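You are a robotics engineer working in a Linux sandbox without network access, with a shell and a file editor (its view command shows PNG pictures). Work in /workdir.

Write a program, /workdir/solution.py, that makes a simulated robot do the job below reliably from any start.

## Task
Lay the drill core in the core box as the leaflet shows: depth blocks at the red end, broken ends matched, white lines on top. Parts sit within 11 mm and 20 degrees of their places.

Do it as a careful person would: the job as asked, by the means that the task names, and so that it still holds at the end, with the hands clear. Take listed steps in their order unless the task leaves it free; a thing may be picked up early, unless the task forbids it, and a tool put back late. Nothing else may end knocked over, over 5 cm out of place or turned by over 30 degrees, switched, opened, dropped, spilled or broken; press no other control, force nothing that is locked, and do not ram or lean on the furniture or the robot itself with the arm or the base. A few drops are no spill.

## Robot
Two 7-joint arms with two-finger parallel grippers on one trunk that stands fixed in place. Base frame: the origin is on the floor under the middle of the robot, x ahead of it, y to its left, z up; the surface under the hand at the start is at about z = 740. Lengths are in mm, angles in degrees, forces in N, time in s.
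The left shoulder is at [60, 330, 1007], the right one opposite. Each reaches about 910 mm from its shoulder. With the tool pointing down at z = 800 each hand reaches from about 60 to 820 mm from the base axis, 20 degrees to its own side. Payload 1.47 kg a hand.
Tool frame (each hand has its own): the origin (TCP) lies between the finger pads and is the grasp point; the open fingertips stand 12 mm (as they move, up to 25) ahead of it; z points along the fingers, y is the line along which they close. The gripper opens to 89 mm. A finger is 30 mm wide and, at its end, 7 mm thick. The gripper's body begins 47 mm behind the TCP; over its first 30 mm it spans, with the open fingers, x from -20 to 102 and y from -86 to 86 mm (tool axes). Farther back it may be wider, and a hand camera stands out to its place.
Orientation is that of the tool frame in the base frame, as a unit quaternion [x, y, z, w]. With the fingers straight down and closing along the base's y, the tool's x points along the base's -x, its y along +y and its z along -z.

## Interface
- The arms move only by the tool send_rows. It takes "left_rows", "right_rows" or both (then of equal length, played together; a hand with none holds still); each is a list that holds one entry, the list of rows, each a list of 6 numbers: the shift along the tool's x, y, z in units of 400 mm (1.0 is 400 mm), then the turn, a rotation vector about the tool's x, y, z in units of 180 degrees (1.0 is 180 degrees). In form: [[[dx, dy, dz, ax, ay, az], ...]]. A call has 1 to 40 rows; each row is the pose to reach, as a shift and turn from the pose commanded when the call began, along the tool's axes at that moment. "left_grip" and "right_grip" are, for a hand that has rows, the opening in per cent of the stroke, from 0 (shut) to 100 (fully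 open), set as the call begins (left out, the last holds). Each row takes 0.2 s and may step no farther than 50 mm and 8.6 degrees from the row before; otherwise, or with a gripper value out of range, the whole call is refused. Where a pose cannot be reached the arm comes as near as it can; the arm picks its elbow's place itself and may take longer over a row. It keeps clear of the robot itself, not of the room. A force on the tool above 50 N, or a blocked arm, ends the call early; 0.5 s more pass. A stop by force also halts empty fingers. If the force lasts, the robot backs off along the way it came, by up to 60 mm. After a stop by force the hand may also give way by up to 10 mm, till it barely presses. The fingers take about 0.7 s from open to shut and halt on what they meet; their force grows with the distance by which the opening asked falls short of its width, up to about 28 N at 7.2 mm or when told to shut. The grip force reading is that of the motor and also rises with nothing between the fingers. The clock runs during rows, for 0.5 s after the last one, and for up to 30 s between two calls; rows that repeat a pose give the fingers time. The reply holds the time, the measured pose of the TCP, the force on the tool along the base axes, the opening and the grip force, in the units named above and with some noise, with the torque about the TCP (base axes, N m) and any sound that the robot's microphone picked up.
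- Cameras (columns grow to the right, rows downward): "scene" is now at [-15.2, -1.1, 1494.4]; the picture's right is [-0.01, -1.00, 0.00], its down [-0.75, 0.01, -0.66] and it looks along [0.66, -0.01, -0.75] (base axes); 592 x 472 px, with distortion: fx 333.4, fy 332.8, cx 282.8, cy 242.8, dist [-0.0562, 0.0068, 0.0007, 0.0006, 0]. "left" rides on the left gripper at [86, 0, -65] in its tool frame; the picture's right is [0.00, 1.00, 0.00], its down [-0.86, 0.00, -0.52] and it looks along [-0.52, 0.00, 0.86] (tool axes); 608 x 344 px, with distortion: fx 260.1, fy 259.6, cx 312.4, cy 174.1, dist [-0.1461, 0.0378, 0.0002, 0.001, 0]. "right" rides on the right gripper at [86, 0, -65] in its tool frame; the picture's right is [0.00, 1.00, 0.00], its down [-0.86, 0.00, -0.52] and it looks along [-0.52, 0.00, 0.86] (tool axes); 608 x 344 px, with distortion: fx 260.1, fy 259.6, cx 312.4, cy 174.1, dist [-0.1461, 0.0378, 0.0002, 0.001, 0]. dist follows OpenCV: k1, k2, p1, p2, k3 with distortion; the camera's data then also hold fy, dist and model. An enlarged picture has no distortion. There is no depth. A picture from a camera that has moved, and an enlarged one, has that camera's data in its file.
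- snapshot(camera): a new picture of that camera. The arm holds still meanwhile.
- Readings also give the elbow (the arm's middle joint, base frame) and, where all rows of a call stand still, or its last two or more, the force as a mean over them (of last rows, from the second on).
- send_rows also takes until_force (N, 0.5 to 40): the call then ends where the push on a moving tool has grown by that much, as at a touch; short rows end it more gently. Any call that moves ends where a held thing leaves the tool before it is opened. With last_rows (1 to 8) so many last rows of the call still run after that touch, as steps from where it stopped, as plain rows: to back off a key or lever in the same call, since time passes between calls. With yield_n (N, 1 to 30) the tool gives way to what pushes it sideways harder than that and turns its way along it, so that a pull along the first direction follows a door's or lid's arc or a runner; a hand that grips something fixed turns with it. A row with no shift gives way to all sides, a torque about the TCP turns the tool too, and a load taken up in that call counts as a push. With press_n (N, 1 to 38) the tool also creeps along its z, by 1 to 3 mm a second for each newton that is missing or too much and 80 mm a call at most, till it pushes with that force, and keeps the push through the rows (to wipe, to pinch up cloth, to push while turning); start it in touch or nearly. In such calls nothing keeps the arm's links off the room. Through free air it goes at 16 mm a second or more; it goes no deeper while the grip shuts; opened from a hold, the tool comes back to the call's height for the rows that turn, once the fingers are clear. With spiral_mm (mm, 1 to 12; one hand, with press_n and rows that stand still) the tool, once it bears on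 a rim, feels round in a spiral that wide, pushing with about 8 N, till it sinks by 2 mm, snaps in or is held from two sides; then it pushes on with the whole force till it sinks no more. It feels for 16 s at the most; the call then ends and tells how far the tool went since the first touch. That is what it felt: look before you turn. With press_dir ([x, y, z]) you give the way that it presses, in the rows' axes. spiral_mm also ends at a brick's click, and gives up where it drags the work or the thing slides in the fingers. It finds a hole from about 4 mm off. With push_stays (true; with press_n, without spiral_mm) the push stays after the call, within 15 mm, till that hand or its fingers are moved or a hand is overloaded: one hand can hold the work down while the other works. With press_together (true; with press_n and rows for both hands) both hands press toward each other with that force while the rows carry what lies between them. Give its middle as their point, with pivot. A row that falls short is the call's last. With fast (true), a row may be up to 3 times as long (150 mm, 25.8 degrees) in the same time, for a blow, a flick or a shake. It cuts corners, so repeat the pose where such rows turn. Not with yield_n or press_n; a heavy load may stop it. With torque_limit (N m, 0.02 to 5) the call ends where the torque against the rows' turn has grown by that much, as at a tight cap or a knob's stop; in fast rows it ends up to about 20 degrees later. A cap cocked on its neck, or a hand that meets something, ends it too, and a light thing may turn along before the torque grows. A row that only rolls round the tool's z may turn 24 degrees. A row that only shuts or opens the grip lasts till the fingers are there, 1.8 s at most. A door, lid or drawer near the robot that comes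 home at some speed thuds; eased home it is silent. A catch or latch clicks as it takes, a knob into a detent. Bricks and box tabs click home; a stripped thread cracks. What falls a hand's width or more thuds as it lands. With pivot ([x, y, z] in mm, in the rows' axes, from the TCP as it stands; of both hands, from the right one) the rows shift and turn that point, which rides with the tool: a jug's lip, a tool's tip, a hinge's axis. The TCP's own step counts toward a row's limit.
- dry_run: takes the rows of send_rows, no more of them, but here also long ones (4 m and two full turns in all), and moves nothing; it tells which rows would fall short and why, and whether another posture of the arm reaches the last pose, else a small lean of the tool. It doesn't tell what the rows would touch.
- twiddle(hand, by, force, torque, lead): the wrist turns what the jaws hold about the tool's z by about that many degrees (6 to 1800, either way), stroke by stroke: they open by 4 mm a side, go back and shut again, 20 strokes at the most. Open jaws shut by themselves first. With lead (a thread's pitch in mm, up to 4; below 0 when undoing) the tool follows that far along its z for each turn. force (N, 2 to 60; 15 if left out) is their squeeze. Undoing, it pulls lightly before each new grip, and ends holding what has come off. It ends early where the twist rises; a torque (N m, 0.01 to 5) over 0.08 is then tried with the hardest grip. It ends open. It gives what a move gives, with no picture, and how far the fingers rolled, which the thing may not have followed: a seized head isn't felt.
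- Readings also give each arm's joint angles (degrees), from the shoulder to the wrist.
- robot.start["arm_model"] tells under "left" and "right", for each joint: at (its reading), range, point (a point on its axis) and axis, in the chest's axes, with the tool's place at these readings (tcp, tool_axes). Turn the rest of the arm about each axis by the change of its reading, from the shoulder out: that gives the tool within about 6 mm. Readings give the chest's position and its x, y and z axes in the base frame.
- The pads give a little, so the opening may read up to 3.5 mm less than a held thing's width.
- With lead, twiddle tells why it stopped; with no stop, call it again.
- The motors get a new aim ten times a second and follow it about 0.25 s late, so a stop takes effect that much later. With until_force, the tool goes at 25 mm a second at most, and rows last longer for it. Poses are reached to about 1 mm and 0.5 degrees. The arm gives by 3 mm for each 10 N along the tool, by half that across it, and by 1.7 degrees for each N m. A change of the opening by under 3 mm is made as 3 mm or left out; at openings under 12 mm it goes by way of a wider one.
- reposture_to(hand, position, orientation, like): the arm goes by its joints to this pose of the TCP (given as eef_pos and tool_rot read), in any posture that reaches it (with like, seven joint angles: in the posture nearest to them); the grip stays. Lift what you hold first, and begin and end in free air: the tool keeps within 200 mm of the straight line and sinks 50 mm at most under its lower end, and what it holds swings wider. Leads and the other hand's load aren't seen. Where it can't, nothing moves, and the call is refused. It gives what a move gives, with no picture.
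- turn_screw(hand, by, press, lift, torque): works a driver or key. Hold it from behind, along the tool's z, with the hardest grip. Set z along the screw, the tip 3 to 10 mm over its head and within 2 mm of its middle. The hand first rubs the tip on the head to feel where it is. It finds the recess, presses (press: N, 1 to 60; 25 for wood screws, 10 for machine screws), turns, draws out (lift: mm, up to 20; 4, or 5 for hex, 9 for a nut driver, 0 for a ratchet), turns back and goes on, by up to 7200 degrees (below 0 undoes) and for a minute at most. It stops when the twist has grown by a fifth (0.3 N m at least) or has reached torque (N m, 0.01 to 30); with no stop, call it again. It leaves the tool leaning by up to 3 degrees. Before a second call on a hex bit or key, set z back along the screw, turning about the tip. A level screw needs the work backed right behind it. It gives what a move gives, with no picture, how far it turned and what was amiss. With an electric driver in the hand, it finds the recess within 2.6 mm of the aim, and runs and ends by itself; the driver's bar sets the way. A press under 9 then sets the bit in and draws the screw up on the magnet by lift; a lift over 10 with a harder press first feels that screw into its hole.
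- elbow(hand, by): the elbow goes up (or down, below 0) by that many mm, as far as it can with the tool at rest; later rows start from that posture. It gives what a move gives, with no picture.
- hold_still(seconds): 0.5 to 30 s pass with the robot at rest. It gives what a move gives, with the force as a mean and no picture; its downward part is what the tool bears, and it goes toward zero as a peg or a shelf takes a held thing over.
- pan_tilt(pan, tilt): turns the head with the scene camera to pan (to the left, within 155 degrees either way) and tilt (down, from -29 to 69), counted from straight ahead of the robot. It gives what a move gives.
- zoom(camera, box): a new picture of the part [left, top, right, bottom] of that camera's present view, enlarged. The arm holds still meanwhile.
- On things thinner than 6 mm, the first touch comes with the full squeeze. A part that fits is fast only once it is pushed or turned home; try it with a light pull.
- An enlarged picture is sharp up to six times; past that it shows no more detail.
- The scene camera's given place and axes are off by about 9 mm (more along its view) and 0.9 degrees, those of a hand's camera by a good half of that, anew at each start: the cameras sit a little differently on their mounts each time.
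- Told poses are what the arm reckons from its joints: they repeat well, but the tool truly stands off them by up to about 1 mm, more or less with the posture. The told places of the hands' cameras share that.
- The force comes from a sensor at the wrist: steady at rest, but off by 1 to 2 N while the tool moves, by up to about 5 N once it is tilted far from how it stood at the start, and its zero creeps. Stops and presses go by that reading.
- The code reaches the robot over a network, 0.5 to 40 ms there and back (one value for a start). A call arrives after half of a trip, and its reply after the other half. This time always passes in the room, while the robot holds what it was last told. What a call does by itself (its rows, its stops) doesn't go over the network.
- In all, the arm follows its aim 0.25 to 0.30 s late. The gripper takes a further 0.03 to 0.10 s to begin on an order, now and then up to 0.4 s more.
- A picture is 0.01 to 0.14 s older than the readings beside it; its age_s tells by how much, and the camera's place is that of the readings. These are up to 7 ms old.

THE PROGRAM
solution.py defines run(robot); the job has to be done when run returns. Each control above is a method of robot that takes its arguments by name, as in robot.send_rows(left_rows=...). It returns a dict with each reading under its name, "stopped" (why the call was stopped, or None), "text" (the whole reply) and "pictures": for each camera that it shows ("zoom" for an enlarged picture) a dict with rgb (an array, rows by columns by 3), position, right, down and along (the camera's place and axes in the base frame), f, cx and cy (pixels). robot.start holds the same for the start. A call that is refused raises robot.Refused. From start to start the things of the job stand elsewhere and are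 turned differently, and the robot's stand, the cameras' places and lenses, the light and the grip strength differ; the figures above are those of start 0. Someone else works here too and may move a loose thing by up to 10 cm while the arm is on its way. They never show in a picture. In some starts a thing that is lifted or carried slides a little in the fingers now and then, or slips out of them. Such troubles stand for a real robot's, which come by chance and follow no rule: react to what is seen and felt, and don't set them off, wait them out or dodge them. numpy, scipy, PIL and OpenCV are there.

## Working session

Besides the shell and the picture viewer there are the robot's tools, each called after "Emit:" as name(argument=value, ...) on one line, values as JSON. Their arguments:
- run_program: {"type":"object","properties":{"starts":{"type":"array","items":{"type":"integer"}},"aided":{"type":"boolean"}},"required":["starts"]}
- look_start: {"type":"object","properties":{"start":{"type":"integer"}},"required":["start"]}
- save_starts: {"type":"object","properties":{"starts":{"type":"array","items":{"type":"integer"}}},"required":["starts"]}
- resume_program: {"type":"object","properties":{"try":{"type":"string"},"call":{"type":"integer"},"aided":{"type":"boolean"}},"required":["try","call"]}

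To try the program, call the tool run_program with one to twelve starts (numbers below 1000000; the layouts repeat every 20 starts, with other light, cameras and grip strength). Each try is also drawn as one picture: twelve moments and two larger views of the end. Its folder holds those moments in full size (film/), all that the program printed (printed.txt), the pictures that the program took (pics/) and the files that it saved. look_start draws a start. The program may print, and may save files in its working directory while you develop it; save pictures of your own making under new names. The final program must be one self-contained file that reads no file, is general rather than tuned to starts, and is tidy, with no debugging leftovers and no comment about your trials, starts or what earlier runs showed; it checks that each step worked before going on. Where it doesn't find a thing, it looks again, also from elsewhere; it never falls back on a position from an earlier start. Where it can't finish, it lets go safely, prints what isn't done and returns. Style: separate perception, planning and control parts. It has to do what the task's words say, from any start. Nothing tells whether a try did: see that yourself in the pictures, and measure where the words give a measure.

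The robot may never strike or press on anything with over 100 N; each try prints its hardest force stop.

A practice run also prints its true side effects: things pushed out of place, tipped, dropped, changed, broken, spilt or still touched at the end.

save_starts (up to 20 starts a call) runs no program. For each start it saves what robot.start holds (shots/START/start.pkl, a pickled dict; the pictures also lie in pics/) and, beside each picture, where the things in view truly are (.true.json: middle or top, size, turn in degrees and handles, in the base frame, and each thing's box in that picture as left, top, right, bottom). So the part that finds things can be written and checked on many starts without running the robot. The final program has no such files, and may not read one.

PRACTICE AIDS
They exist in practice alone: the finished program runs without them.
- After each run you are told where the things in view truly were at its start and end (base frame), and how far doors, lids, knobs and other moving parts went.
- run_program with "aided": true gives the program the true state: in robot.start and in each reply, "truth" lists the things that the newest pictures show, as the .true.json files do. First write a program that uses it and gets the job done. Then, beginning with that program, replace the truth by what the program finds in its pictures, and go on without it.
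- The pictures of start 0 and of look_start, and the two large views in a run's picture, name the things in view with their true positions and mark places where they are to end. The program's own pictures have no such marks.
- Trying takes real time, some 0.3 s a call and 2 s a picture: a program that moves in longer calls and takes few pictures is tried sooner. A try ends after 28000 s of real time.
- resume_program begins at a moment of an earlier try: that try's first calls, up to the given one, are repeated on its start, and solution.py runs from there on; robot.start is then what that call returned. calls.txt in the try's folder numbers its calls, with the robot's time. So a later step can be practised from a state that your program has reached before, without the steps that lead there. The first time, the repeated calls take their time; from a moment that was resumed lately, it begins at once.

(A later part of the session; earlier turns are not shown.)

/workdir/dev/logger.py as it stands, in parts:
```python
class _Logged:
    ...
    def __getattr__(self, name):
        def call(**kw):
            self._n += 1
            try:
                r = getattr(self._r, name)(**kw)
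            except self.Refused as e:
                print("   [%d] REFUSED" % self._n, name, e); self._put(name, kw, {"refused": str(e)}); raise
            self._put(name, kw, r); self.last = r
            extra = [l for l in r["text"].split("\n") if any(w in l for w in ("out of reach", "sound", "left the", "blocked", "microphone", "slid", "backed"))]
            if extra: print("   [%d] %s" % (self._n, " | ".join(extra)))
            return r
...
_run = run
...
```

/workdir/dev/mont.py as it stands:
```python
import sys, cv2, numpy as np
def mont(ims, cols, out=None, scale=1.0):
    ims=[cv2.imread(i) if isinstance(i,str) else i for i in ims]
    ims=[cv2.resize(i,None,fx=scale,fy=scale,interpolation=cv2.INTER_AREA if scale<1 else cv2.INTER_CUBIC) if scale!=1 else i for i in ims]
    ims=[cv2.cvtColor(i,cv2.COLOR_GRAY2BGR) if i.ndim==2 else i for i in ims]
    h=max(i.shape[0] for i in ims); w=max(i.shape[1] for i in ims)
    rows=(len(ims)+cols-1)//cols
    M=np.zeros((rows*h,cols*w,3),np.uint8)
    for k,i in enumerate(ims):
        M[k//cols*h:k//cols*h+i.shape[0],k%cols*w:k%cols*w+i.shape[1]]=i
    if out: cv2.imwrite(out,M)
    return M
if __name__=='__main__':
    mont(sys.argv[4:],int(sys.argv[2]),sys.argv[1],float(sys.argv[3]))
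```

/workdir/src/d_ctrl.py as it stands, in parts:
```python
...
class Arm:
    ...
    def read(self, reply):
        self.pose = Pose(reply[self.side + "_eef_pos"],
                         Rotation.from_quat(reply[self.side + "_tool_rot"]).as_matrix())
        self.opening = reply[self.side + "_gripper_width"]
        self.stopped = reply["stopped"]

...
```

Emit:
run_program(starts=[0,2,4,6,8,9,11,12,13,14,15,17], aided=true)

```text
start 0: the program crashed; ended at 17 s after 11 calls; force stops 0; side effects: none; picture: runs/009_start0/film.png
truly, at the start (base frame, mm): core box middle [618.0, -37.0, 765.0], turned -103.0 degrees; yellow depth block middle [767.0, 300.0, 763.0], turned -76.0 degrees; core piece middle [569.0, -442.0, 764.0], turned -89.0 degrees; core piece middle [539.0, 428.0, 764.0], turned 86.0 degrees; core piece middle [636.0, -317.0, 764.0], turned -89.0 degrees; core piece middle [600.0, 306.0, 764.0], turned -94.0 degrees; blue depth block middle [758.0, -298.0, 763.0], turned -75.0 degrees; core piece middle [496.0, -311.0, 764.0], turned 91.0 degrees; core piece middle [530.0, 308.0, 764.0], turned -94.0 degrees; core piece middle [639.0, -438.0, 764.0], turned -89.0 degrees; core piece middle [669.0, 292.0, 764.0], turned 86.0 degrees; white depth block middle [777.0, 376.0, 763.0], turned -122.0 degrees; core piece middle [679.0, 416.0, 764.0], turned -94.0 degrees; core piece middle [566.0, -317.0, 764.0], turned -89.0 degrees; core piece middle [609.0, 423.0, 764.0], turned 86.0 degrees; core piece middle [499.0, -436.0, 764.0], turned -89.0 degrees
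truly, at the end (base frame, mm): core box middle [618.0, -37.0, 765.0], turned -103.0 degrees; yellow depth block middle [767.0, 300.0, 763.0], turned -76.0 degrees; core piece middle [569.0, -442.0, 764.0], turned -89.0 degrees; core piece middle [539.0, 428.0, 764.0], turned 86.0 degrees; core piece middle [636.0, -317.0, 764.0], turned -89.0 degrees; core piece middle [600.0, 306.0, 764.0], turned -94.0 degrees; blue depth block middle [758.0, -298.0, 763.0], turned -75.0 degrees; core piece middle [496.0, -311.0, 764.0], turned 91.0 degrees; core piece middle [530.0, 308.0, 764.0], turned -94.0 degrees; core piece middle [639.0, -438.0, 764.0], turned -89.0 degrees; core piece middle [669.0, 292.0, 764.0], turned 86.0 degrees; white depth block middle [777.0, 376.0, 763.0], turned -122.0 degrees; core piece middle [679.0, 416.0, 764.0], turned -94.0 degrees; core piece middle [566.0, -317.0, 764.0], turned -89.0 degrees; core piece middle [609.0, 423.0, 764.0], turned 86.0 degrees; core piece middle [499.0, -436.0, 764.0], turned -89.0 degrees
Traceback (most recent call last):
  File "solution.py", line 1012, in run
    _run(_Logged(robot))
    ~~~~^^^^^^^^^^^^^^^^
  File "solution.py", line 968, in run
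    travel(a, view_pose(world.box.p + [-20, sg*off, 25], sg*heading, tilt, d)); hand(a); print(q(a), end=" ")
                                                                                               ~^^^
  File "solution.py", line 948, in q
    def q(a): return np.round(robot.last[a.side + "_joint angles"]).astype(int).tolist()
                              ~~~~~~~~~~^^^^^^^^^^^^^^^^^^^^^^^^^^
KeyError: 'left_joint angles'

start 2: the program crashed; ended at 17 s after 11 calls; force stops 0; side effects: none; picture: runs/009_start2/film.png
truly, at the start (base frame, mm): core box middle [586.0, 8.0, 765.0], turned -88.0 degrees; yellow depth block middle [805.0, 235.0, 763.0], turned -78.0 degrees; core piece middle [482.0, -417.0, 764.0], turned -112.0 degrees; core piece middle [510.0, 402.0, 764.0], turned 93.0 degrees; core piece middle [594.0, -328.0, 764.0], turned -112.0 degrees; core piece middle [586.0, 289.0, 764.0], turned -87.0 degrees; blue depth block middle [784.0, -289.0, 763.0], turned -92.0 degrees; core piece middle [468.0, -268.0, 764.0], turned 68.0 degrees; core piece middle [516.0, 283.0, 764.0], turned -87.0 degrees; core piece middle [548.0, -441.0, 764.0], turned -112.0 degrees; core piece middle [657.0, 284.0, 764.0], turned 93.0 degrees; white depth block middle [744.0, 389.0, 763.0], turned -91.0 degrees; core piece middle [650.0, 408.0, 764.0], turned -87.0 degrees; core piece middle [530.0, -301.0, 764.0], turned -112.0 degrees; core piece middle [580.0, 406.0, 764.0], turned 93.0 degrees; core piece middle [421.0, -383.0, 764.0], turned -112.0 degrees
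truly, at the end (base frame, mm): core box middle [586.0, 8.0, 765.0], turned -88.0 degrees; yellow depth block middle [805.0, 235.0, 763.0], turned -78.0 degrees; core piece middle [482.0, -417.0, 764.0], turned -112.0 degrees; core piece middle [510.0, 402.0, 764.0], turned 93.0 degrees; core piece middle [594.0, -328.0, 764.0], turned -112.0 degrees; core piece middle [586.0, 289.0, 764.0], turned -87.0 degrees; blue depth block middle [784.0, -289.0, 763.0], turned -92.0 degrees; core piece middle [468.0, -268.0, 764.0], turned 68.0 degrees; core piece middle [516.0, 283.0, 764.0], turned -87.0 degrees; core piece middle [548.0, -441.0, 764.0], turned -112.0 degrees; core piece middle [657.0, 284.0, 764.0], turned 93.0 degrees; white depth block middle [744.0, 389.0, 763.0], turned -91.0 degrees; core piece middle [650.0, 408.0, 764.0], turned -87.0 degrees; core piece middle [530.0, -301.0, 764.0], turned -112.0 degrees; core piece middle [580.0, 406.0, 764.0], turned 93.0 degrees; core piece middle [421.0, -383.0, 764.0], turned -112.0 degrees
Traceback (most recent call last):
  File "solution.py", line 1012, in run
    _run(_Logged(robot))
    ~~~~^^^^^^^^^^^^^^^^
  File "solution.py", line 968, in run
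    travel(a, view_pose(world.box.p + [-20, sg*off, 25], sg*heading, tilt, d)); hand(a); print(q(a), end=" ")
                                                                                               ~^^^
  File "solution.py", line 948, in q
    def q(a): return np.round(robot.last[a.side + "_joint angles"]).astype(int).tolist()
                              ~~~~~~~~~~^^^^^^^^^^^^^^^^^^^^^^^^^^
KeyError: 'left_joint angles'

start 4: the program crashed; ended at 17 s after 11 calls; force stops 0; side effects: none; picture: runs/009_start4/film.png
truly, at the start (base frame, mm): core box middle [607.0, 8.0, 765.0], turned -89.0 degrees; yellow depth block middle [719.0, 255.0, 763.0], turned -59.0 degrees; core piece middle [562.0, -433.0, 764.0], turned -99.0 degrees; core piece middle [461.0, 391.0, 764.0], turned 105.0 degrees; core piece middle [652.0, -322.0, 764.0], turned -99.0 degrees; core piece middle [559.0, 297.0, 764.0], turned -75.0 degrees; blue depth block middle [805.0, -235.0, 763.0], turned -76.0 degrees; core piece middle [515.0, -291.0, 764.0], turned 81.0 degrees; core piece middle [492.0, 276.0, 764.0], turned -75.0 degrees; core piece middle [632.0, -442.0, 764.0], turned -99.0 degrees; core piece middle [629.0, 307.0, 764.0], turned 105.0 degrees; white depth block middle [819.0, 294.0, 763.0], turned -112.0 degrees; core piece middle [596.0, 427.0, 764.0], turned -75.0 degrees; core piece middle [583.0, -310.0, 764.0], turned -99.0 degrees; core piece middle [528.0, 410.0, 764.0], turned 105.0 degrees; core piece middle [495.0, -414.0, 764.0], turned -99.0 degrees
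truly, at the end (base frame, mm): core box middle [607.0, 8.0, 765.0], turned -89.0 degrees; yellow depth block middle [719.0, 255.0, 763.0], turned -59.0 degrees; core piece middle [562.0, -433.0, 764.0], turned -99.0 degrees; core piece middle [461.0, 391.0, 764.0], turned 105.0 degrees; core piece middle [652.0, -322.0, 764.0], turned -99.0 degrees; core piece middle [559.0, 297.0, 764.0], turned -75.0 degrees; blue depth block middle [805.0, -235.0, 763.0], turned -76.0 degrees; core piece middle [515.0, -291.0, 764.0], turned 81.0 degrees; core piece middle [492.0, 276.0, 764.0], turned -75.0 degrees; core piece middle [632.0, -442.0, 764.0], turned -99.0 degrees; core piece middle [629.0, 307.0, 764.0], turned 105.0 degrees; white depth block middle [819.0, 294.0, 763.0], turned -112.0 degrees; core piece middle [596.0, 427.0, 764.0], turned -75.0 degrees; core piece middle [583.0, -310.0, 764.0], turned -99.0 degrees; core piece middle [528.0, 410.0, 764.0], turned 105.0 degrees; core piece middle [495.0, -414.0, 764.0], turned -99.0 degrees
Traceback (most recent call last):
  File "solution.py", line 1012, in run
    _run(_Logged(robot))
    ~~~~^^^^^^^^^^^^^^^^
  File "solution.py", line 968, in run
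    travel(a, view_pose(world.box.p + [-20, sg*off, 25], sg*heading, tilt, d)); hand(a); print(q(a), end=" ")
                                                                                               ~^^^
  File "solution.py", line 948, in q
    def q(a): return np.round(robot.last[a.side + "_joint angles"]).astype(int).tolist()
                              ~~~~~~~~~~^^^^^^^^^^^^^^^^^^^^^^^^^^
KeyError: 'left_joint angles'

start 6: the program crashed; ended at 17 s after 11 calls; force stops 0; side effects: none; picture: runs/009_start6/film.png
truly, at the start (base frame, mm): core box middle [642.0, 18.0, 765.0], turned -86.0 degrees; yellow depth block middle [741.0, 282.0, 763.0], turned -84.0 degrees; core piece middle [490.0, -428.0, 764.0], turned -110.0 degrees; core piece middle [452.0, 418.0, 764.0], turned 100.0 degrees; core piece middle [599.0, -336.0, 764.0], turned -110.0 degrees; core piece middle [541.0, 316.0, 764.0], turned -80.0 degrees; blue depth block middle [686.0, -324.0, 763.0], turned -99.0 degrees; core piece middle [471.0, -279.0, 764.0], turned 70.0 degrees; core piece middle [473.0, 301.0, 764.0], turned -80.0 degrees; core piece middle [557.0, -450.0, 764.0], turned -110.0 degrees; core piece middle [612.0, 320.0, 764.0], turned 100.0 degrees; white depth block middle [803.0, 242.0, 763.0], turned -69.0 degrees; core piece middle [590.0, 442.0, 764.0], turned -80.0 degrees; core piece middle [534.0, -311.0, 764.0], turned -110.0 degrees; core piece middle [521.0, 431.0, 764.0], turned 100.0 degrees; core piece middle [428.0, -396.0, 764.0], turned -110.0 degrees
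truly, at the end (base frame, mm): core box middle [642.0, 18.0, 765.0], turned -86.0 degrees; yellow depth block middle [741.0, 282.0, 763.0], turned -84.0 degrees; core piece middle [490.0, -428.0, 764.0], turned -110.0 degrees; core piece middle [452.0, 418.0, 764.0], turned 100.0 degrees; core piece middle [599.0, -336.0, 764.0], turned -110.0 degrees; core piece middle [541.0, 316.0, 764.0], turned -80.0 degrees; blue depth block middle [686.0, -324.0, 763.0], turned -99.0 degrees; core piece middle [471.0, -279.0, 764.0], turned 70.0 degrees; core piece middle [473.0, 301.0, 764.0], turned -80.0 degrees; core piece middle [557.0, -450.0, 764.0], turned -110.0 degrees; core piece middle [612.0, 320.0, 764.0], turned 100.0 degrees; white depth block middle [803.0, 242.0, 763.0], turned -69.0 degrees; core piece middle [590.0, 442.0, 764.0], turned -80.0 degrees; core piece middle [534.0, -311.0, 764.0], turned -110.0 degrees; core piece middle [521.0, 431.0, 764.0], turned 100.0 degrees; core piece middle [428.0, -396.0, 764.0], turned -110.0 degrees
Traceback (most recent call last):
  File "solution.py", line 1012, in run
    _run(_Logged(robot))
    ~~~~^^^^^^^^^^^^^^^^
  File "solution.py", line 968, in run
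    travel(a, view_pose(world.box.p + [-20, sg*off, 25], sg*heading, tilt, d)); hand(a); print(q(a), end=" ")
                                                                                               ~^^^
  File "solution.py", line 948, in q
    def q(a): return np.round(robot.last[a.side + "_joint angles"]).astype(int).tolist()
                              ~~~~~~~~~~^^^^^^^^^^^^^^^^^^^^^^^^^^
KeyError: 'left_joint angles'

start 8: the program crashed; ended at 18 s after 11 calls; force stops 0; side effects: none; picture: runs/009_start8/film.png
truly, at the start (base frame, mm): core box middle [598.0, -5.0, 765.0], turned -91.0 degrees; yellow depth block middle [796.0, 294.0, 763.0], turned -115.0 degrees; core piece middle [518.0, -425.0, 764.0], turned -122.0 degrees; core piece middle [403.0, 377.0, 764.0], turned 114.0 degrees; core piece middle [643.0, -356.0, 764.0], turned -122.0 degrees; core piece middle [514.0, 299.0, 764.0], turned -66.0 degrees; blue depth block middle [759.0, -287.0, 763.0], turned -100.0 degrees; core piece middle [529.0, -276.0, 764.0], turned 58.0 degrees; core piece middle [452.0, 268.0, 764.0], turned -66.0 degrees; core piece middle [579.0, -460.0, 764.0], turned -122.0 degrees; core piece middle [582.0, 320.0, 764.0], turned 114.0 degrees; white depth block middle [876.0, 331.0, 763.0], turned -54.0 degrees; core piece middle [531.0, 433.0, 764.0], turned -66.0 degrees; core piece middle [584.0, -319.0, 764.0], turned -122.0 degrees; core piece middle [466.0, 406.0, 764.0], turned 114.0 degrees; core piece middle [463.0, -381.0, 764.0], turned -122.0 degrees
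truly, at the end (base frame, mm): core box middle [598.0, -5.0, 765.0], turned -91.0 degrees; yellow depth block middle [796.0, 294.0, 763.0], turned -115.0 degrees; core piece middle [518.0, -425.0, 764.0], turned -122.0 degrees; core piece middle [403.0, 377.0, 764.0], turned 114.0 degrees; core piece middle [643.0, -356.0, 764.0], turned -122.0 degrees; core piece middle [514.0, 299.0, 764.0], turned -66.0 degrees; blue depth block middle [759.0, -287.0, 763.0], turned -100.0 degrees; core piece middle [529.0, -276.0, 764.0], turned 58.0 degrees; core piece middle [452.0, 268.0, 764.0], turned -66.0 degrees; core piece middle [579.0, -460.0, 764.0], turned -122.0 degrees; core piece middle [582.0, 320.0, 764.0], turned 114.0 degrees; white depth block middle [876.0, 331.0, 763.0], turned -54.0 degrees; core piece middle [531.0, 433.0, 764.0], turned -66.0 degrees; core piece middle [584.0, -319.0, 764.0], turned -122.0 degrees; core piece middle [466.0, 406.0, 764.0], turned 114.0 degrees; core piece middle [463.0, -381.0, 764.0], turned -122.0 degrees
Traceback (most recent call last):
  File "solution.py", line 1012, in run
    _run(_Logged(robot))
    ~~~~^^^^^^^^^^^^^^^^
  File "solution.py", line 968, in run
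    travel(a, view_pose(world.box.p + [-20, sg*off, 25], sg*heading, tilt, d)); hand(a); print(q(a), end=" ")
                                                                                               ~^^^
  File "solution.py", line 948, in q
    def q(a): return np.round(robot.last[a.side + "_joint angles"]).astype(int).tolist()
                              ~~~~~~~~~~^^^^^^^^^^^^^^^^^^^^^^^^^^
KeyError: 'left_joint angles'

start 9: the program crashed; ended at 18 s after 11 calls; force stops 0; side effects: none; picture: runs/009_start9/film.png
truly, at the start (base frame, mm): core box middle [629.0, -5.0, 765.0], turned -100.0 degrees; yellow depth block middle [828.0, 270.0, 763.0], turned -71.0 degrees; core piece middle [564.0, -417.0, 764.0], turned -89.0 degrees; core piece middle [467.0, 410.0, 764.0], turned 110.0 degrees; core piece middle [632.0, -291.0, 764.0], turned -89.0 degrees; core piece middle [573.0, 325.0, 764.0], turned -70.0 degrees; blue depth block middle [717.0, -252.0, 763.0], turned -63.0 degrees; core piece middle [492.0, -285.0, 764.0], turned 91.0 degrees; core piece middle [508.0, 298.0, 764.0], turned -70.0 degrees; core piece middle [634.0, -413.0, 764.0], turned -89.0 degrees; core piece middle [642.0, 341.0, 764.0], turned 110.0 degrees; white depth block middle [750.0, 326.0, 763.0], turned -60.0 degrees; core piece middle [598.0, 458.0, 764.0], turned -70.0 degrees; core piece middle [562.0, -292.0, 764.0], turned -89.0 degrees; core piece middle [532.0, 435.0, 764.0], turned 110.0 degrees; core piece middle [494.0, -410.0, 764.0], turned -89.0 degrees
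truly, at the end (base frame, mm): core box middle [629.0, -5.0, 765.0], turned -100.0 degrees; yellow depth block middle [828.0, 270.0, 763.0], turned -71.0 degrees; core piece middle [564.0, -417.0, 764.0], turned -89.0 degrees; core piece middle [467.0, 410.0, 764.0], turned 110.0 degrees; core piece middle [632.0, -291.0, 764.0], turned -89.0 degrees; core piece middle [573.0, 325.0, 764.0], turned -70.0 degrees; blue depth block middle [717.0, -252.0, 763.0], turned -63.0 degrees; core piece middle [492.0, -285.0, 764.0], turned 91.0 degrees; core piece middle [508.0, 298.0, 764.0], turned -70.0 degrees; core piece middle [634.0, -413.0, 764.0], turned -89.0 degrees; core piece middle [642.0, 341.0, 764.0], turned 110.0 degrees; white depth block middle [750.0, 326.0, 763.0], turned -60.0 degrees; core piece middle [598.0, 458.0, 764.0], turned -70.0 degrees; core piece middle [562.0, -292.0, 764.0], turned -89.0 degrees; core piece middle [532.0, 435.0, 764.0], turned 110.0 degrees; core piece middle [494.0, -410.0, 764.0], turned -89.0 degrees
Traceback (most recent call last):
  File "solution.py", line 1012, in run
    _run(_Logged(robot))
    ~~~~^^^^^^^^^^^^^^^^
  File "solution.py", line 968, in run
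    travel(a, view_pose(world.box.p + [-20, sg*off, 25], sg*heading, tilt, d)); hand(a); print(q(a), end=" ")
                                                                                               ~^^^
  File "solution.py", line 948, in q
    def q(a): return np.round(robot.last[a.side + "_joint angles"]).astype(int).tolist()
                              ~~~~~~~~~~^^^^^^^^^^^^^^^^^^^^^^^^^^
KeyError: 'left_joint angles'

start 11: the program crashed; ended at 18 s after 11 calls; force stops 0; side effects: none; picture: runs/009_start11/film.png
truly, at the start (base frame, mm): core box middle [620.0, 0.0, 765.0], turned -90.0 degrees; yellow depth block middle [813.0, 278.0, 763.0], turned -75.0 degrees; core piece middle [562.0, -404.0, 764.0], turned -79.0 degrees; core piece middle [423.0, 378.0, 764.0], turned 113.0 degrees; core piece middle [607.0, -269.0, 764.0], turned -79.0 degrees; core piece middle [534.0, 298.0, 764.0], turned -67.0 degrees; blue depth block middle [873.0, -249.0, 763.0], turned -90.0 degrees; core piece middle [468.0, -287.0, 764.0], turned 101.0 degrees; core piece middle [470.0, 268.0, 764.0], turned -67.0 degrees; core piece middle [630.0, -389.0, 764.0], turned -79.0 degrees; core piece middle [601.0, 318.0, 764.0], turned 113.0 degrees; white depth block middle [685.0, 270.0, 763.0], turned -105.0 degrees; core piece middle [553.0, 432.0, 764.0], turned -67.0 degrees; core piece middle [538.0, -282.0, 764.0], turned -79.0 degrees; core piece middle [488.0, 406.0, 764.0], turned 113.0 degrees; core piece middle [492.0, -410.0, 764.0], turned -79.0 degrees
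truly, at the end (base frame, mm): core box middle [620.0, 0.0, 765.0], turned -90.0 degrees; yellow depth block middle [813.0, 278.0, 763.0], turned -75.0 degrees; core piece middle [562.0, -404.0, 764.0], turned -79.0 degrees; core piece middle [423.0, 378.0, 764.0], turned 113.0 degrees; core piece middle [607.0, -269.0, 764.0], turned -79.0 degrees; core piece middle [534.0, 298.0, 764.0], turned -67.0 degrees; blue depth block middle [873.0, -249.0, 763.0], turned -90.0 degrees; core piece middle [468.0, -287.0, 764.0], turned 101.0 degrees; core piece middle [470.0, 268.0, 764.0], turned -67.0 degrees; core piece middle [630.0, -389.0, 764.0], turned -79.0 degrees; core piece middle [601.0, 318.0, 764.0], turned 113.0 degrees; white depth block middle [685.0, 270.0, 763.0], turned -105.0 degrees; core piece middle [553.0, 432.0, 764.0], turned -67.0 degrees; core piece middle [538.0, -282.0, 764.0], turned -79.0 degrees; core piece middle [488.0, 406.0, 764.0], turned 113.0 degrees; core piece middle [492.0, -410.0, 764.0], turned -79.0 degrees
Traceback (most recent call last):
  File "solution.py", line 1012, in run
    _run(_Logged(robot))
    ~~~~^^^^^^^^^^^^^^^^
  File "solution.py", line 968, in run
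    travel(a, view_pose(world.box.p + [-20, sg*off, 25], sg*heading, tilt, d)); hand(a); print(q(a), end=" ")
                                                                                               ~^^^
  File "solution.py", line 948, in q
    def q(a): return np.round(robot.last[a.side + "_joint angles"]).astype(int).tolist()
                              ~~~~~~~~~~^^^^^^^^^^^^^^^^^^^^^^^^^^
KeyError: 'left_joint angles'

start 12: the program crashed; ended at 18 s after 11 calls; force stops 0; side effects: none; picture: runs/009_start12/film.png
truly, at the start (base frame, mm): core box middle [614.0, 11.0, 765.0], turned -85.0 degrees; yellow depth block middle [821.0, 244.0, 763.0], turned -67.0 degrees; core piece middle [588.0, -415.0, 764.0], turned -90.0 degrees; core piece middle [472.0, 403.0, 764.0], turned 102.0 degrees; core piece middle [660.0, -291.0, 764.0], turned -90.0 degrees; core piece middle [565.0, 305.0, 764.0], turned -78.0 degrees; blue depth block middle [750.0, -296.0, 763.0], turned -72.0 degrees; core piece middle [520.0, -282.0, 764.0], turned 90.0 degrees; core piece middle [498.0, 287.0, 764.0], turned -78.0 degrees; core piece middle [658.0, -413.0, 764.0], turned -90.0 degrees; core piece middle [636.0, 311.0, 764.0], turned 102.0 degrees; white depth block middle [718.0, 281.0, 763.0], turned -107.0 degrees; core piece middle [609.0, 432.0, 764.0], turned -78.0 degrees; core piece middle [590.0, -290.0, 764.0], turned -90.0 degrees; core piece middle [540.0, 419.0, 764.0], turned 102.0 degrees; core piece middle [519.0, -406.0, 764.0], turned -90.0 degrees
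truly, at the end (base frame, mm): core box middle [614.0, 11.0, 765.0], turned -85.0 degrees; yellow depth block middle [821.0, 244.0, 763.0], turned -67.0 degrees; core piece middle [588.0, -415.0, 764.0], turned -90.0 degrees; core piece middle [472.0, 403.0, 764.0], turned 102.0 degrees; core piece middle [660.0, -291.0, 764.0], turned -90.0 degrees; core piece middle [565.0, 305.0, 764.0], turned -78.0 degrees; blue depth block middle [750.0, -296.0, 763.0], turned -72.0 degrees; core piece middle [520.0, -282.0, 764.0], turned 90.0 degrees; core piece middle [498.0, 287.0, 764.0], turned -78.0 degrees; core piece middle [658.0, -413.0, 764.0], turned -90.0 degrees; core piece middle [636.0, 311.0, 764.0], turned 102.0 degrees; white depth block middle [718.0, 281.0, 763.0], turned -107.0 degrees; core piece middle [609.0, 432.0, 764.0], turned -78.0 degrees; core piece middle [590.0, -290.0, 764.0], turned -90.0 degrees; core piece middle [540.0, 419.0, 764.0], turned 102.0 degrees; core piece middle [519.0, -406.0, 764.0], turned -90.0 degrees
Traceback (most recent call last):
  File "solution.py", line 1012, in run
    _run(_Logged(robot))
    ~~~~^^^^^^^^^^^^^^^^
  File "solution.py", line 968, in run
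    travel(a, view_pose(world.box.p + [-20, sg*off, 25], sg*heading, tilt, d)); hand(a); print(q(a), end=" ")
                                                                                               ~^^^
  File "solution.py", line 948, in q
    def q(a): return np.round(robot.last[a.side + "_joint angles"]).astype(int).tolist()
                              ~~~~~~~~~~^^^^^^^^^^^^^^^^^^^^^^^^^^
KeyError: 'left_joint angles'

start 13: the program crashed; ended at 17 s after 11 calls; force stops 0; side effects: none; picture: runs/009_start13/film.png
truly, at the start (base frame, mm): core box middle [634.0, -10.0, 765.0], turned -93.0 degrees; yellow depth block middle [794.0, 282.0, 763.0], turned -56.0 degrees; core piece middle [483.0, -426.0, 764.0], turned -115.0 degrees; core piece middle [453.0, 399.0, 764.0], turned 102.0 degrees; core piece middle [599.0, -342.0, 764.0], turned -115.0 degrees; core piece middle [545.0, 300.0, 764.0], turned -78.0 degrees; blue depth block middle [698.0, -341.0, 763.0], turned -72.0 degrees; core piece middle [475.0, -277.0, 764.0], turned 65.0 degrees; core piece middle [477.0, 282.0, 764.0], turned -78.0 degrees; core piece middle [548.0, -453.0, 764.0], turned -115.0 degrees; core piece middle [616.0, 305.0, 764.0], turned 102.0 degrees; white depth block middle [758.0, 358.0, 763.0], turned -109.0 degrees; core piece middle [590.0, 427.0, 764.0], turned -78.0 degrees; core piece middle [536.0, -313.0, 764.0], turned -115.0 degrees; core piece middle [521.0, 414.0, 764.0], turned 102.0 degrees; core piece middle [423.0, -390.0, 764.0], turned -115.0 degrees
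truly, at the end (base frame, mm): core box middle [634.0, -10.0, 765.0], turned -93.0 degrees; yellow depth block middle [794.0, 282.0, 763.0], turned -56.0 degrees; core piece middle [483.0, -426.0, 764.0], turned -115.0 degrees; core piece middle [453.0, 399.0, 764.0], turned 102.0 degrees; core piece middle [599.0, -342.0, 764.0], turned -115.0 degrees; core piece middle [545.0, 300.0, 764.0], turned -78.0 degrees; blue depth block middle [698.0, -341.0, 763.0], turned -72.0 degrees; core piece middle [475.0, -277.0, 764.0], turned 65.0 degrees; core piece middle [477.0, 282.0, 764.0], turned -78.0 degrees; core piece middle [548.0, -453.0, 764.0], turned -115.0 degrees; core piece middle [616.0, 305.0, 764.0], turned 102.0 degrees; white depth block middle [758.0, 358.0, 763.0], turned -109.0 degrees; core piece middle [590.0, 427.0, 764.0], turned -78.0 degrees; core piece middle [536.0, -313.0, 764.0], turned -115.0 degrees; core piece middle [521.0, 414.0, 764.0], turned 102.0 degrees; core piece middle [423.0, -390.0, 764.0], turned -115.0 degrees
Traceback (most recent call last):
  File "solution.py", line 1012, in run
    _run(_Logged(robot))
    ~~~~^^^^^^^^^^^^^^^^
  File "solution.py", line 968, in run
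    travel(a, view_pose(world.box.p + [-20, sg*off, 25], sg*heading, tilt, d)); hand(a); print(q(a), end=" ")
                                                                                               ~^^^
  File "solution.py", line 948, in q
    def q(a): return np.round(robot.last[a.side + "_joint angles"]).astype(int).tolist()
                              ~~~~~~~~~~^^^^^^^^^^^^^^^^^^^^^^^^^^
KeyError: 'left_joint angles'

start 14: the program crashed; ended at 17 s after 11 calls; force stops 0; side effects: none; picture: runs/009_start14/film.png
truly, at the start (base frame, mm): core box middle [635.0, 2.0, 765.0], turned -88.0 degrees; yellow depth block middle [831.0, 268.0, 763.0], turned -76.0 degrees; core piece middle [507.0, -418.0, 764.0], turned -102.0 degrees; core piece middle [544.0, 423.0, 764.0], turned 85.0 degrees; core piece middle [602.0, -311.0, 764.0], turned -102.0 degrees; core piece middle [605.0, 302.0, 764.0], turned -95.0 degrees; blue depth block middle [843.0, -230.0, 763.0], turned -108.0 degrees; core piece middle [467.0, -273.0, 764.0], turned 78.0 degrees; core piece middle [535.0, 304.0, 764.0], turned -95.0 degrees; core piece middle [576.0, -430.0, 764.0], turned -102.0 degrees; core piece middle [674.0, 287.0, 764.0], turned 85.0 degrees; white depth block middle [852.0, 332.0, 763.0], turned -71.0 degrees; core piece middle [684.0, 411.0, 764.0], turned -95.0 degrees; core piece middle [534.0, -295.0, 764.0], turned -102.0 degrees; core piece middle [614.0, 418.0, 764.0], turned 85.0 degrees; core piece middle [440.0, -394.0, 764.0], turned -102.0 degrees
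truly, at the end (base frame, mm): core box middle [635.0, 2.0, 765.0], turned -88.0 degrees; yellow depth block middle [831.0, 268.0, 763.0], turned -76.0 degrees; core piece middle [507.0, -418.0, 764.0], turned -102.0 degrees; core piece middle [544.0, 423.0, 764.0], turned 85.0 degrees; core piece middle [602.0, -311.0, 764.0], turned -102.0 degrees; core piece middle [605.0, 302.0, 764.0], turned -95.0 degrees; blue depth block middle [843.0, -230.0, 763.0], turned -108.0 degrees; core piece middle [467.0, -273.0, 764.0], turned 78.0 degrees; core piece middle [535.0, 304.0, 764.0], turned -95.0 degrees; core piece middle [576.0, -430.0, 764.0], turned -102.0 degrees; core piece middle [674.0, 287.0, 764.0], turned 85.0 degrees; white depth block middle [852.0, 332.0, 763.0], turned -71.0 degrees; core piece middle [684.0, 411.0, 764.0], turned -95.0 degrees; core piece middle [534.0, -295.0, 764.0], turned -102.0 degrees; core piece middle [614.0, 418.0, 764.0], turned 85.0 degrees; core piece middle [440.0, -394.0, 764.0], turned -102.0 degrees
Traceback (most recent call last):
  File "solution.py", line 1012, in run
    _run(_Logged(robot))
    ~~~~^^^^^^^^^^^^^^^^
  File "solution.py", line 968, in run
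    travel(a, view_pose(world.box.p + [-20, sg*off, 25], sg*heading, tilt, d)); hand(a); print(q(a), end=" ")
                                                                                               ~^^^
  File "solution.py", line 948, in q
    def q(a): return np.round(robot.last[a.side + "_joint angles"]).astype(int).tolist()
                              ~~~~~~~~~~^^^^^^^^^^^^^^^^^^^^^^^^^^
KeyError: 'left_joint angles'

start 15: the program crashed; ended at 18 s after 11 calls; force stops 0; side effects: none; picture: runs/009_start15/film.png
truly, at the start (base frame, mm): core box middle [612.0, -1.0, 765.0], turned -88.0 degrees; yellow depth block middle [742.0, 236.0, 763.0], turned -91.0 degrees; core piece middle [496.0, -415.0, 764.0], turned -119.0 degrees; core piece middle [479.0, 382.0, 764.0], turned 113.0 degrees; core piece middle [617.0, -341.0, 764.0], turned -119.0 degrees; core piece middle [588.0, 301.0, 764.0], turned -67.0 degrees; blue depth block middle [762.0, -269.0, 763.0], turned -122.0 degrees; core piece middle [499.0, -266.0, 764.0], turned 61.0 degrees; core piece middle [524.0, 271.0, 764.0], turned -67.0 degrees; core piece middle [558.0, -447.0, 764.0], turned -119.0 degrees; core piece middle [656.0, 319.0, 764.0], turned 113.0 degrees; white depth block middle [793.0, 352.0, 763.0], turned -90.0 degrees; core piece middle [608.0, 434.0, 764.0], turned -67.0 degrees; core piece middle [557.0, -306.0, 764.0], turned -119.0 degrees; core piece middle [543.0, 409.0, 764.0], turned 113.0 degrees; core piece middle [439.0, -374.0, 764.0], turned -119.0 degrees
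truly, at the end (base frame, mm): core box middle [612.0, -1.0, 765.0], turned -88.0 degrees; yellow depth block middle [742.0, 236.0, 763.0], turned -91.0 degrees; core piece middle [496.0, -415.0, 764.0], turned -119.0 degrees; core piece middle [479.0, 382.0, 764.0], turned 113.0 degrees; core piece middle [617.0, -341.0, 764.0], turned -119.0 degrees; core piece middle [588.0, 301.0, 764.0], turned -67.0 degrees; blue depth block middle [762.0, -269.0, 763.0], turned -122.0 degrees; core piece middle [499.0, -266.0, 764.0], turned 61.0 degrees; core piece middle [524.0, 271.0, 764.0], turned -67.0 degrees; core piece middle [558.0, -447.0, 764.0], turned -119.0 degrees; core piece middle [656.0, 319.0, 764.0], turned 113.0 degrees; white depth block middle [793.0, 352.0, 763.0], turned -90.0 degrees; core piece middle [608.0, 434.0, 764.0], turned -67.0 degrees; core piece middle [557.0, -306.0, 764.0], turned -119.0 degrees; core piece middle [543.0, 409.0, 764.0], turned 113.0 degrees; core piece middle [439.0, -374.0, 764.0], turned -119.0 degrees
Traceback (most recent call last):
  File "solution.py", line 1012, in run
    _run(_Logged(robot))
    ~~~~^^^^^^^^^^^^^^^^
  File "solution.py", line 968, in run
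    travel(a, view_pose(world.box.p + [-20, sg*off, 25], sg*heading, tilt, d)); hand(a); print(q(a), end=" ")
                                                                                               ~^^^
  File "solution.py", line 948, in q
    def q(a): return np.round(robot.last[a.side + "_joint angles"]).astype(int).tolist()
                              ~~~~~~~~~~^^^^^^^^^^^^^^^^^^^^^^^^^^
KeyError: 'left_joint angles'

start 17: the program crashed; ended at 17 s after 11 calls; force stops 0; side effects: none; picture: runs/009_start17/film.png
truly, at the start (base frame, mm): core box middle [605.0, -8.0, 765.0], turned -89.0 degrees; yellow depth block middle [836.0, 269.0, 763.0], turned -88.0 degrees; core piece middle [538.0, -419.0, 764.0], turned -90.0 degrees; core piece middle [468.0, 403.0, 764.0], turned 88.0 degrees; core piece middle [607.0, -294.0, 764.0], turned -90.0 degrees; core piece middle [534.0, 284.0, 764.0], turned -92.0 degrees; blue depth block middle [791.0, -296.0, 763.0], turned -102.0 degrees; core piece middle [467.0, -287.0, 764.0], turned 90.0 degrees; core piece middle [464.0, 284.0, 764.0], turned -92.0 degrees; core piece middle [608.0, -416.0, 764.0], turned -90.0 degrees; core piece middle [603.0, 273.0, 764.0], turned 88.0 degrees; white depth block middle [781.0, 330.0, 763.0], turned -73.0 degrees; core piece middle [608.0, 398.0, 764.0], turned -92.0 degrees; core piece middle [537.0, -294.0, 764.0], turned -90.0 degrees; core piece middle [538.0, 401.0, 764.0], turned 88.0 degrees; core piece middle [468.0, -411.0, 764.0], turned -90.0 degrees
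truly, at the end (base frame, mm): core box middle [605.0, -8.0, 765.0], turned -89.0 degrees; yellow depth block middle [836.0, 269.0, 763.0], turned -88.0 degrees; core piece middle [538.0, -419.0, 764.0], turned -90.0 degrees; core piece middle [468.0, 403.0, 764.0], turned 88.0 degrees; core piece middle [607.0, -294.0, 764.0], turned -90.0 degrees; core piece middle [534.0, 284.0, 764.0], turned -92.0 degrees; blue depth block middle [791.0, -296.0, 763.0], turned -102.0 degrees; core piece middle [467.0, -287.0, 764.0], turned 90.0 degrees; core piece middle [464.0, 284.0, 764.0], turned -92.0 degrees; core piece middle [608.0, -416.0, 764.0], turned -90.0 degrees; core piece middle [603.0, 273.0, 764.0], turned 88.0 degrees; white depth block middle [781.0, 330.0, 763.0], turned -73.0 degrees; core piece middle [608.0, 398.0, 764.0], turned -92.0 degrees; core piece middle [537.0, -294.0, 764.0], turned -90.0 degrees; core piece middle [538.0, 401.0, 764.0], turned 88.0 degrees; core piece middle [468.0, -411.0, 764.0], turned -90.0 degrees
Traceback (most recent call last):
  File "solution.py", line 1012, in run
    _run(_Logged(robot))
    ~~~~^^^^^^^^^^^^^^^^
  File "solution.py", line 968, in run
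    travel(a, view_pose(world.box.p + [-20, sg*off, 25], sg*heading, tilt, d)); hand(a); print(q(a), end=" ")
                                                                                               ~^^^
  File "solution.py", line 948, in q
    def q(a): return np.round(robot.last[a.side + "_joint angles"]).astype(int).tolist()
                              ~~~~~~~~~~^^^^^^^^^^^^^^^^^^^^^^^^^^
KeyError: 'left_joint angles'
```

```bash
cd /workdir && rm -rf runs/009_* && sed -i 's/self._put(name, kw, r); self.last = r/self._put(name, kw, r)\n            if "left_eef_pos" in r: self.last = r/' dev/logger.py && python - <<'E'
s=open('dev/logger.py').read()
s=s.replace('''        _run(_Logged(robot))
''','''        try: _run(_Logged(robot))
        except Exception:
            import traceback; print(traceback.format_exc().strip())
''')
open('dev/logger.py','w').write(s)
E
cat src/a_head.py src/b1_edges.py src/b2_look.py src/c_plan.py src/d_ctrl.py dev/survey_job.py dev/logger.py > solution.py; python -c "import solution"
```

```text
(no output)
```

Emit:
run_program(starts=[8], aided=true)

```text
start 8: the program ran to its end; ended at 155 s after 65 calls; force stops 0; side effects: none; picture: runs/010_start8/film.png
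truly, at the start (base frame, mm): core box middle [598.0, -5.0, 765.0], turned -91.0 degrees; yellow depth block middle [796.0, 294.0, 763.0], turned -115.0 degrees; core piece middle [518.0, -425.0, 764.0], turned -122.0 degrees; core piece middle [403.0, 377.0, 764.0], turned 114.0 degrees; core piece middle [643.0, -356.0, 764.0], turned -122.0 degrees; core piece middle [514.0, 299.0, 764.0], turned -66.0 degrees; blue depth block middle [759.0, -287.0, 763.0], turned -100.0 degrees; core piece middle [529.0, -276.0, 764.0], turned 58.0 degrees; core piece middle [452.0, 268.0, 764.0], turned -66.0 degrees; core piece middle [579.0, -460.0, 764.0], turned -122.0 degrees; core piece middle [582.0, 320.0, 764.0], turned 114.0 degrees; white depth block middle [876.0, 331.0, 763.0], turned -54.0 degrees; core piece middle [531.0, 433.0, 764.0], turned -66.0 degrees; core piece middle [584.0, -319.0, 764.0], turned -122.0 degrees; core piece middle [466.0, 406.0, 764.0], turned 114.0 degrees; core piece middle [463.0, -381.0, 764.0], turned -122.0 degrees
truly, at the end (base frame, mm): core box middle [598.0, -5.0, 765.0], turned -91.0 degrees; yellow depth block middle [796.0, 294.0, 763.0], turned -115.0 degrees; core piece middle [518.0, -425.0, 764.0], turned -122.0 degrees; core piece middle [403.0, 377.0, 764.0], turned 114.0 degrees; core piece middle [643.0, -356.0, 764.0], turned -122.0 degrees; core piece middle [514.0, 299.0, 764.0], turned -66.0 degrees; blue depth block middle [759.0, -287.0, 763.0], turned -100.0 degrees; core piece middle [529.0, -276.0, 764.0], turned 58.0 degrees; core piece middle [452.0, 268.0, 764.0], turned -66.0 degrees; core piece middle [579.0, -460.0, 764.0], turned -122.0 degrees; core piece middle [582.0, 320.0, 764.0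], turned 114.0 degrees; white depth block middle [876.0, 331.0, 763.0], turned -54.0 degrees; core piece middle [531.0, 433.0, 764.0], turned -66.0 degrees; core piece middle [584.0, -319.0, 764.0], turned -122.0 degrees; core piece middle [466.0, 406.0, 764.0], turned 114.0 degrees; core piece middle [463.0, -381.0, 764.0], turned -122.0 degrees
END
```

```bash
cd /workdir && d=$(ls -d runs/*_start8 | tail -1); echo $d; cat $d/out.txt; python dev/mont.py v/a.png 3 1.0 $(ls $d/pics/*.png | grep -v /000_ | head -12)
```

```text
runs/010_start8
left [3, 0, -14, 115, 0, 65, -11] [-11, 6, -26, 122, 3, 53, -39]
right [-10, 0, -1, 115, 0, 65, -11] [-22, 5, -14, 123, 2, 52, -38]
[]
[19, 20, 7, 104, -3, 56, -64] [3, 14, 14, 111, 35, 51, -94] [39, 17, -1, 106, -18, 43, 49] [42, 25, -13, 93, 6, 62, 116] [13, 8, -28, 110, 29, 73, -116]
[7, -12, -8, 136, -2, 35, 1]
loop [-26, 16, 18, 118, -7, 47, -93] [181.9, 370.1, 1274.9] 54.3
loop [-38, 18, 31, 118, -12, 48, -89] [181.0, 389.0, 1273.2] 72.7
   [34] left hand out of reach, approached as far as the arm can: row 1
elbow [-38, 18, 31, 118, -12, 48, -89] [181.0, 389.0, 1273.2] [ 0.   0.1 -0.1] 73.6 time_s: 73.6|left_eef_pos: [560.1, 400.2, 850.0]|left_tool_rot: [0.707, -0.707, 0.0, 0.001]|left_wrist_force: [0.2, 0.0, 0.1]|left_moment: [-0.02, 0.02, 0.0]|left_gripper_width: 88.8|left_finger_force
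park [-49, 5, 12, 123, -1, 52, -36]
[4, 20, 20, 106, -8, 56, -62] [-13, 14, 29, 112, 31, 51, -94] [23, 15, 14, 109, -22, 42, 50] [26, 22, 4, 96, -2, 61, 119] [-18, 21, 3, 92, 24, 76, -113]
[-5, 1, 1, 122, 2, 36, -6]
loop [8, 16, -17, 118, 6, 47, 77] [188.1, -327.0, 1276.1] 124.9
loop [8, 16, -17, 118, 6, 47, 78] [188.0, -326.8, 1275.9] 150.3
   [64] right hand out of reach, approached as far as the arm can: row 1
elbow [8, 16, -17, 118, 6, 47, 78] [188.0, -326.8, 1275.9] [0.  0.3 0.2] 151.2 time_s: 151.2|left_eef_pos: [439.7, 609.7, 900.1]|left_tool_rot: [1.0, 0.002, 0.002, 0.001]|left_wrist_force: [0.2, -0.1, -0.1]|left_moment: [0.01, 0.03, 0.0]|left_gripper_width: 88.8|left_finger_forc
park [-15, 5, -22, 123, 2, 52, -38]
END
```

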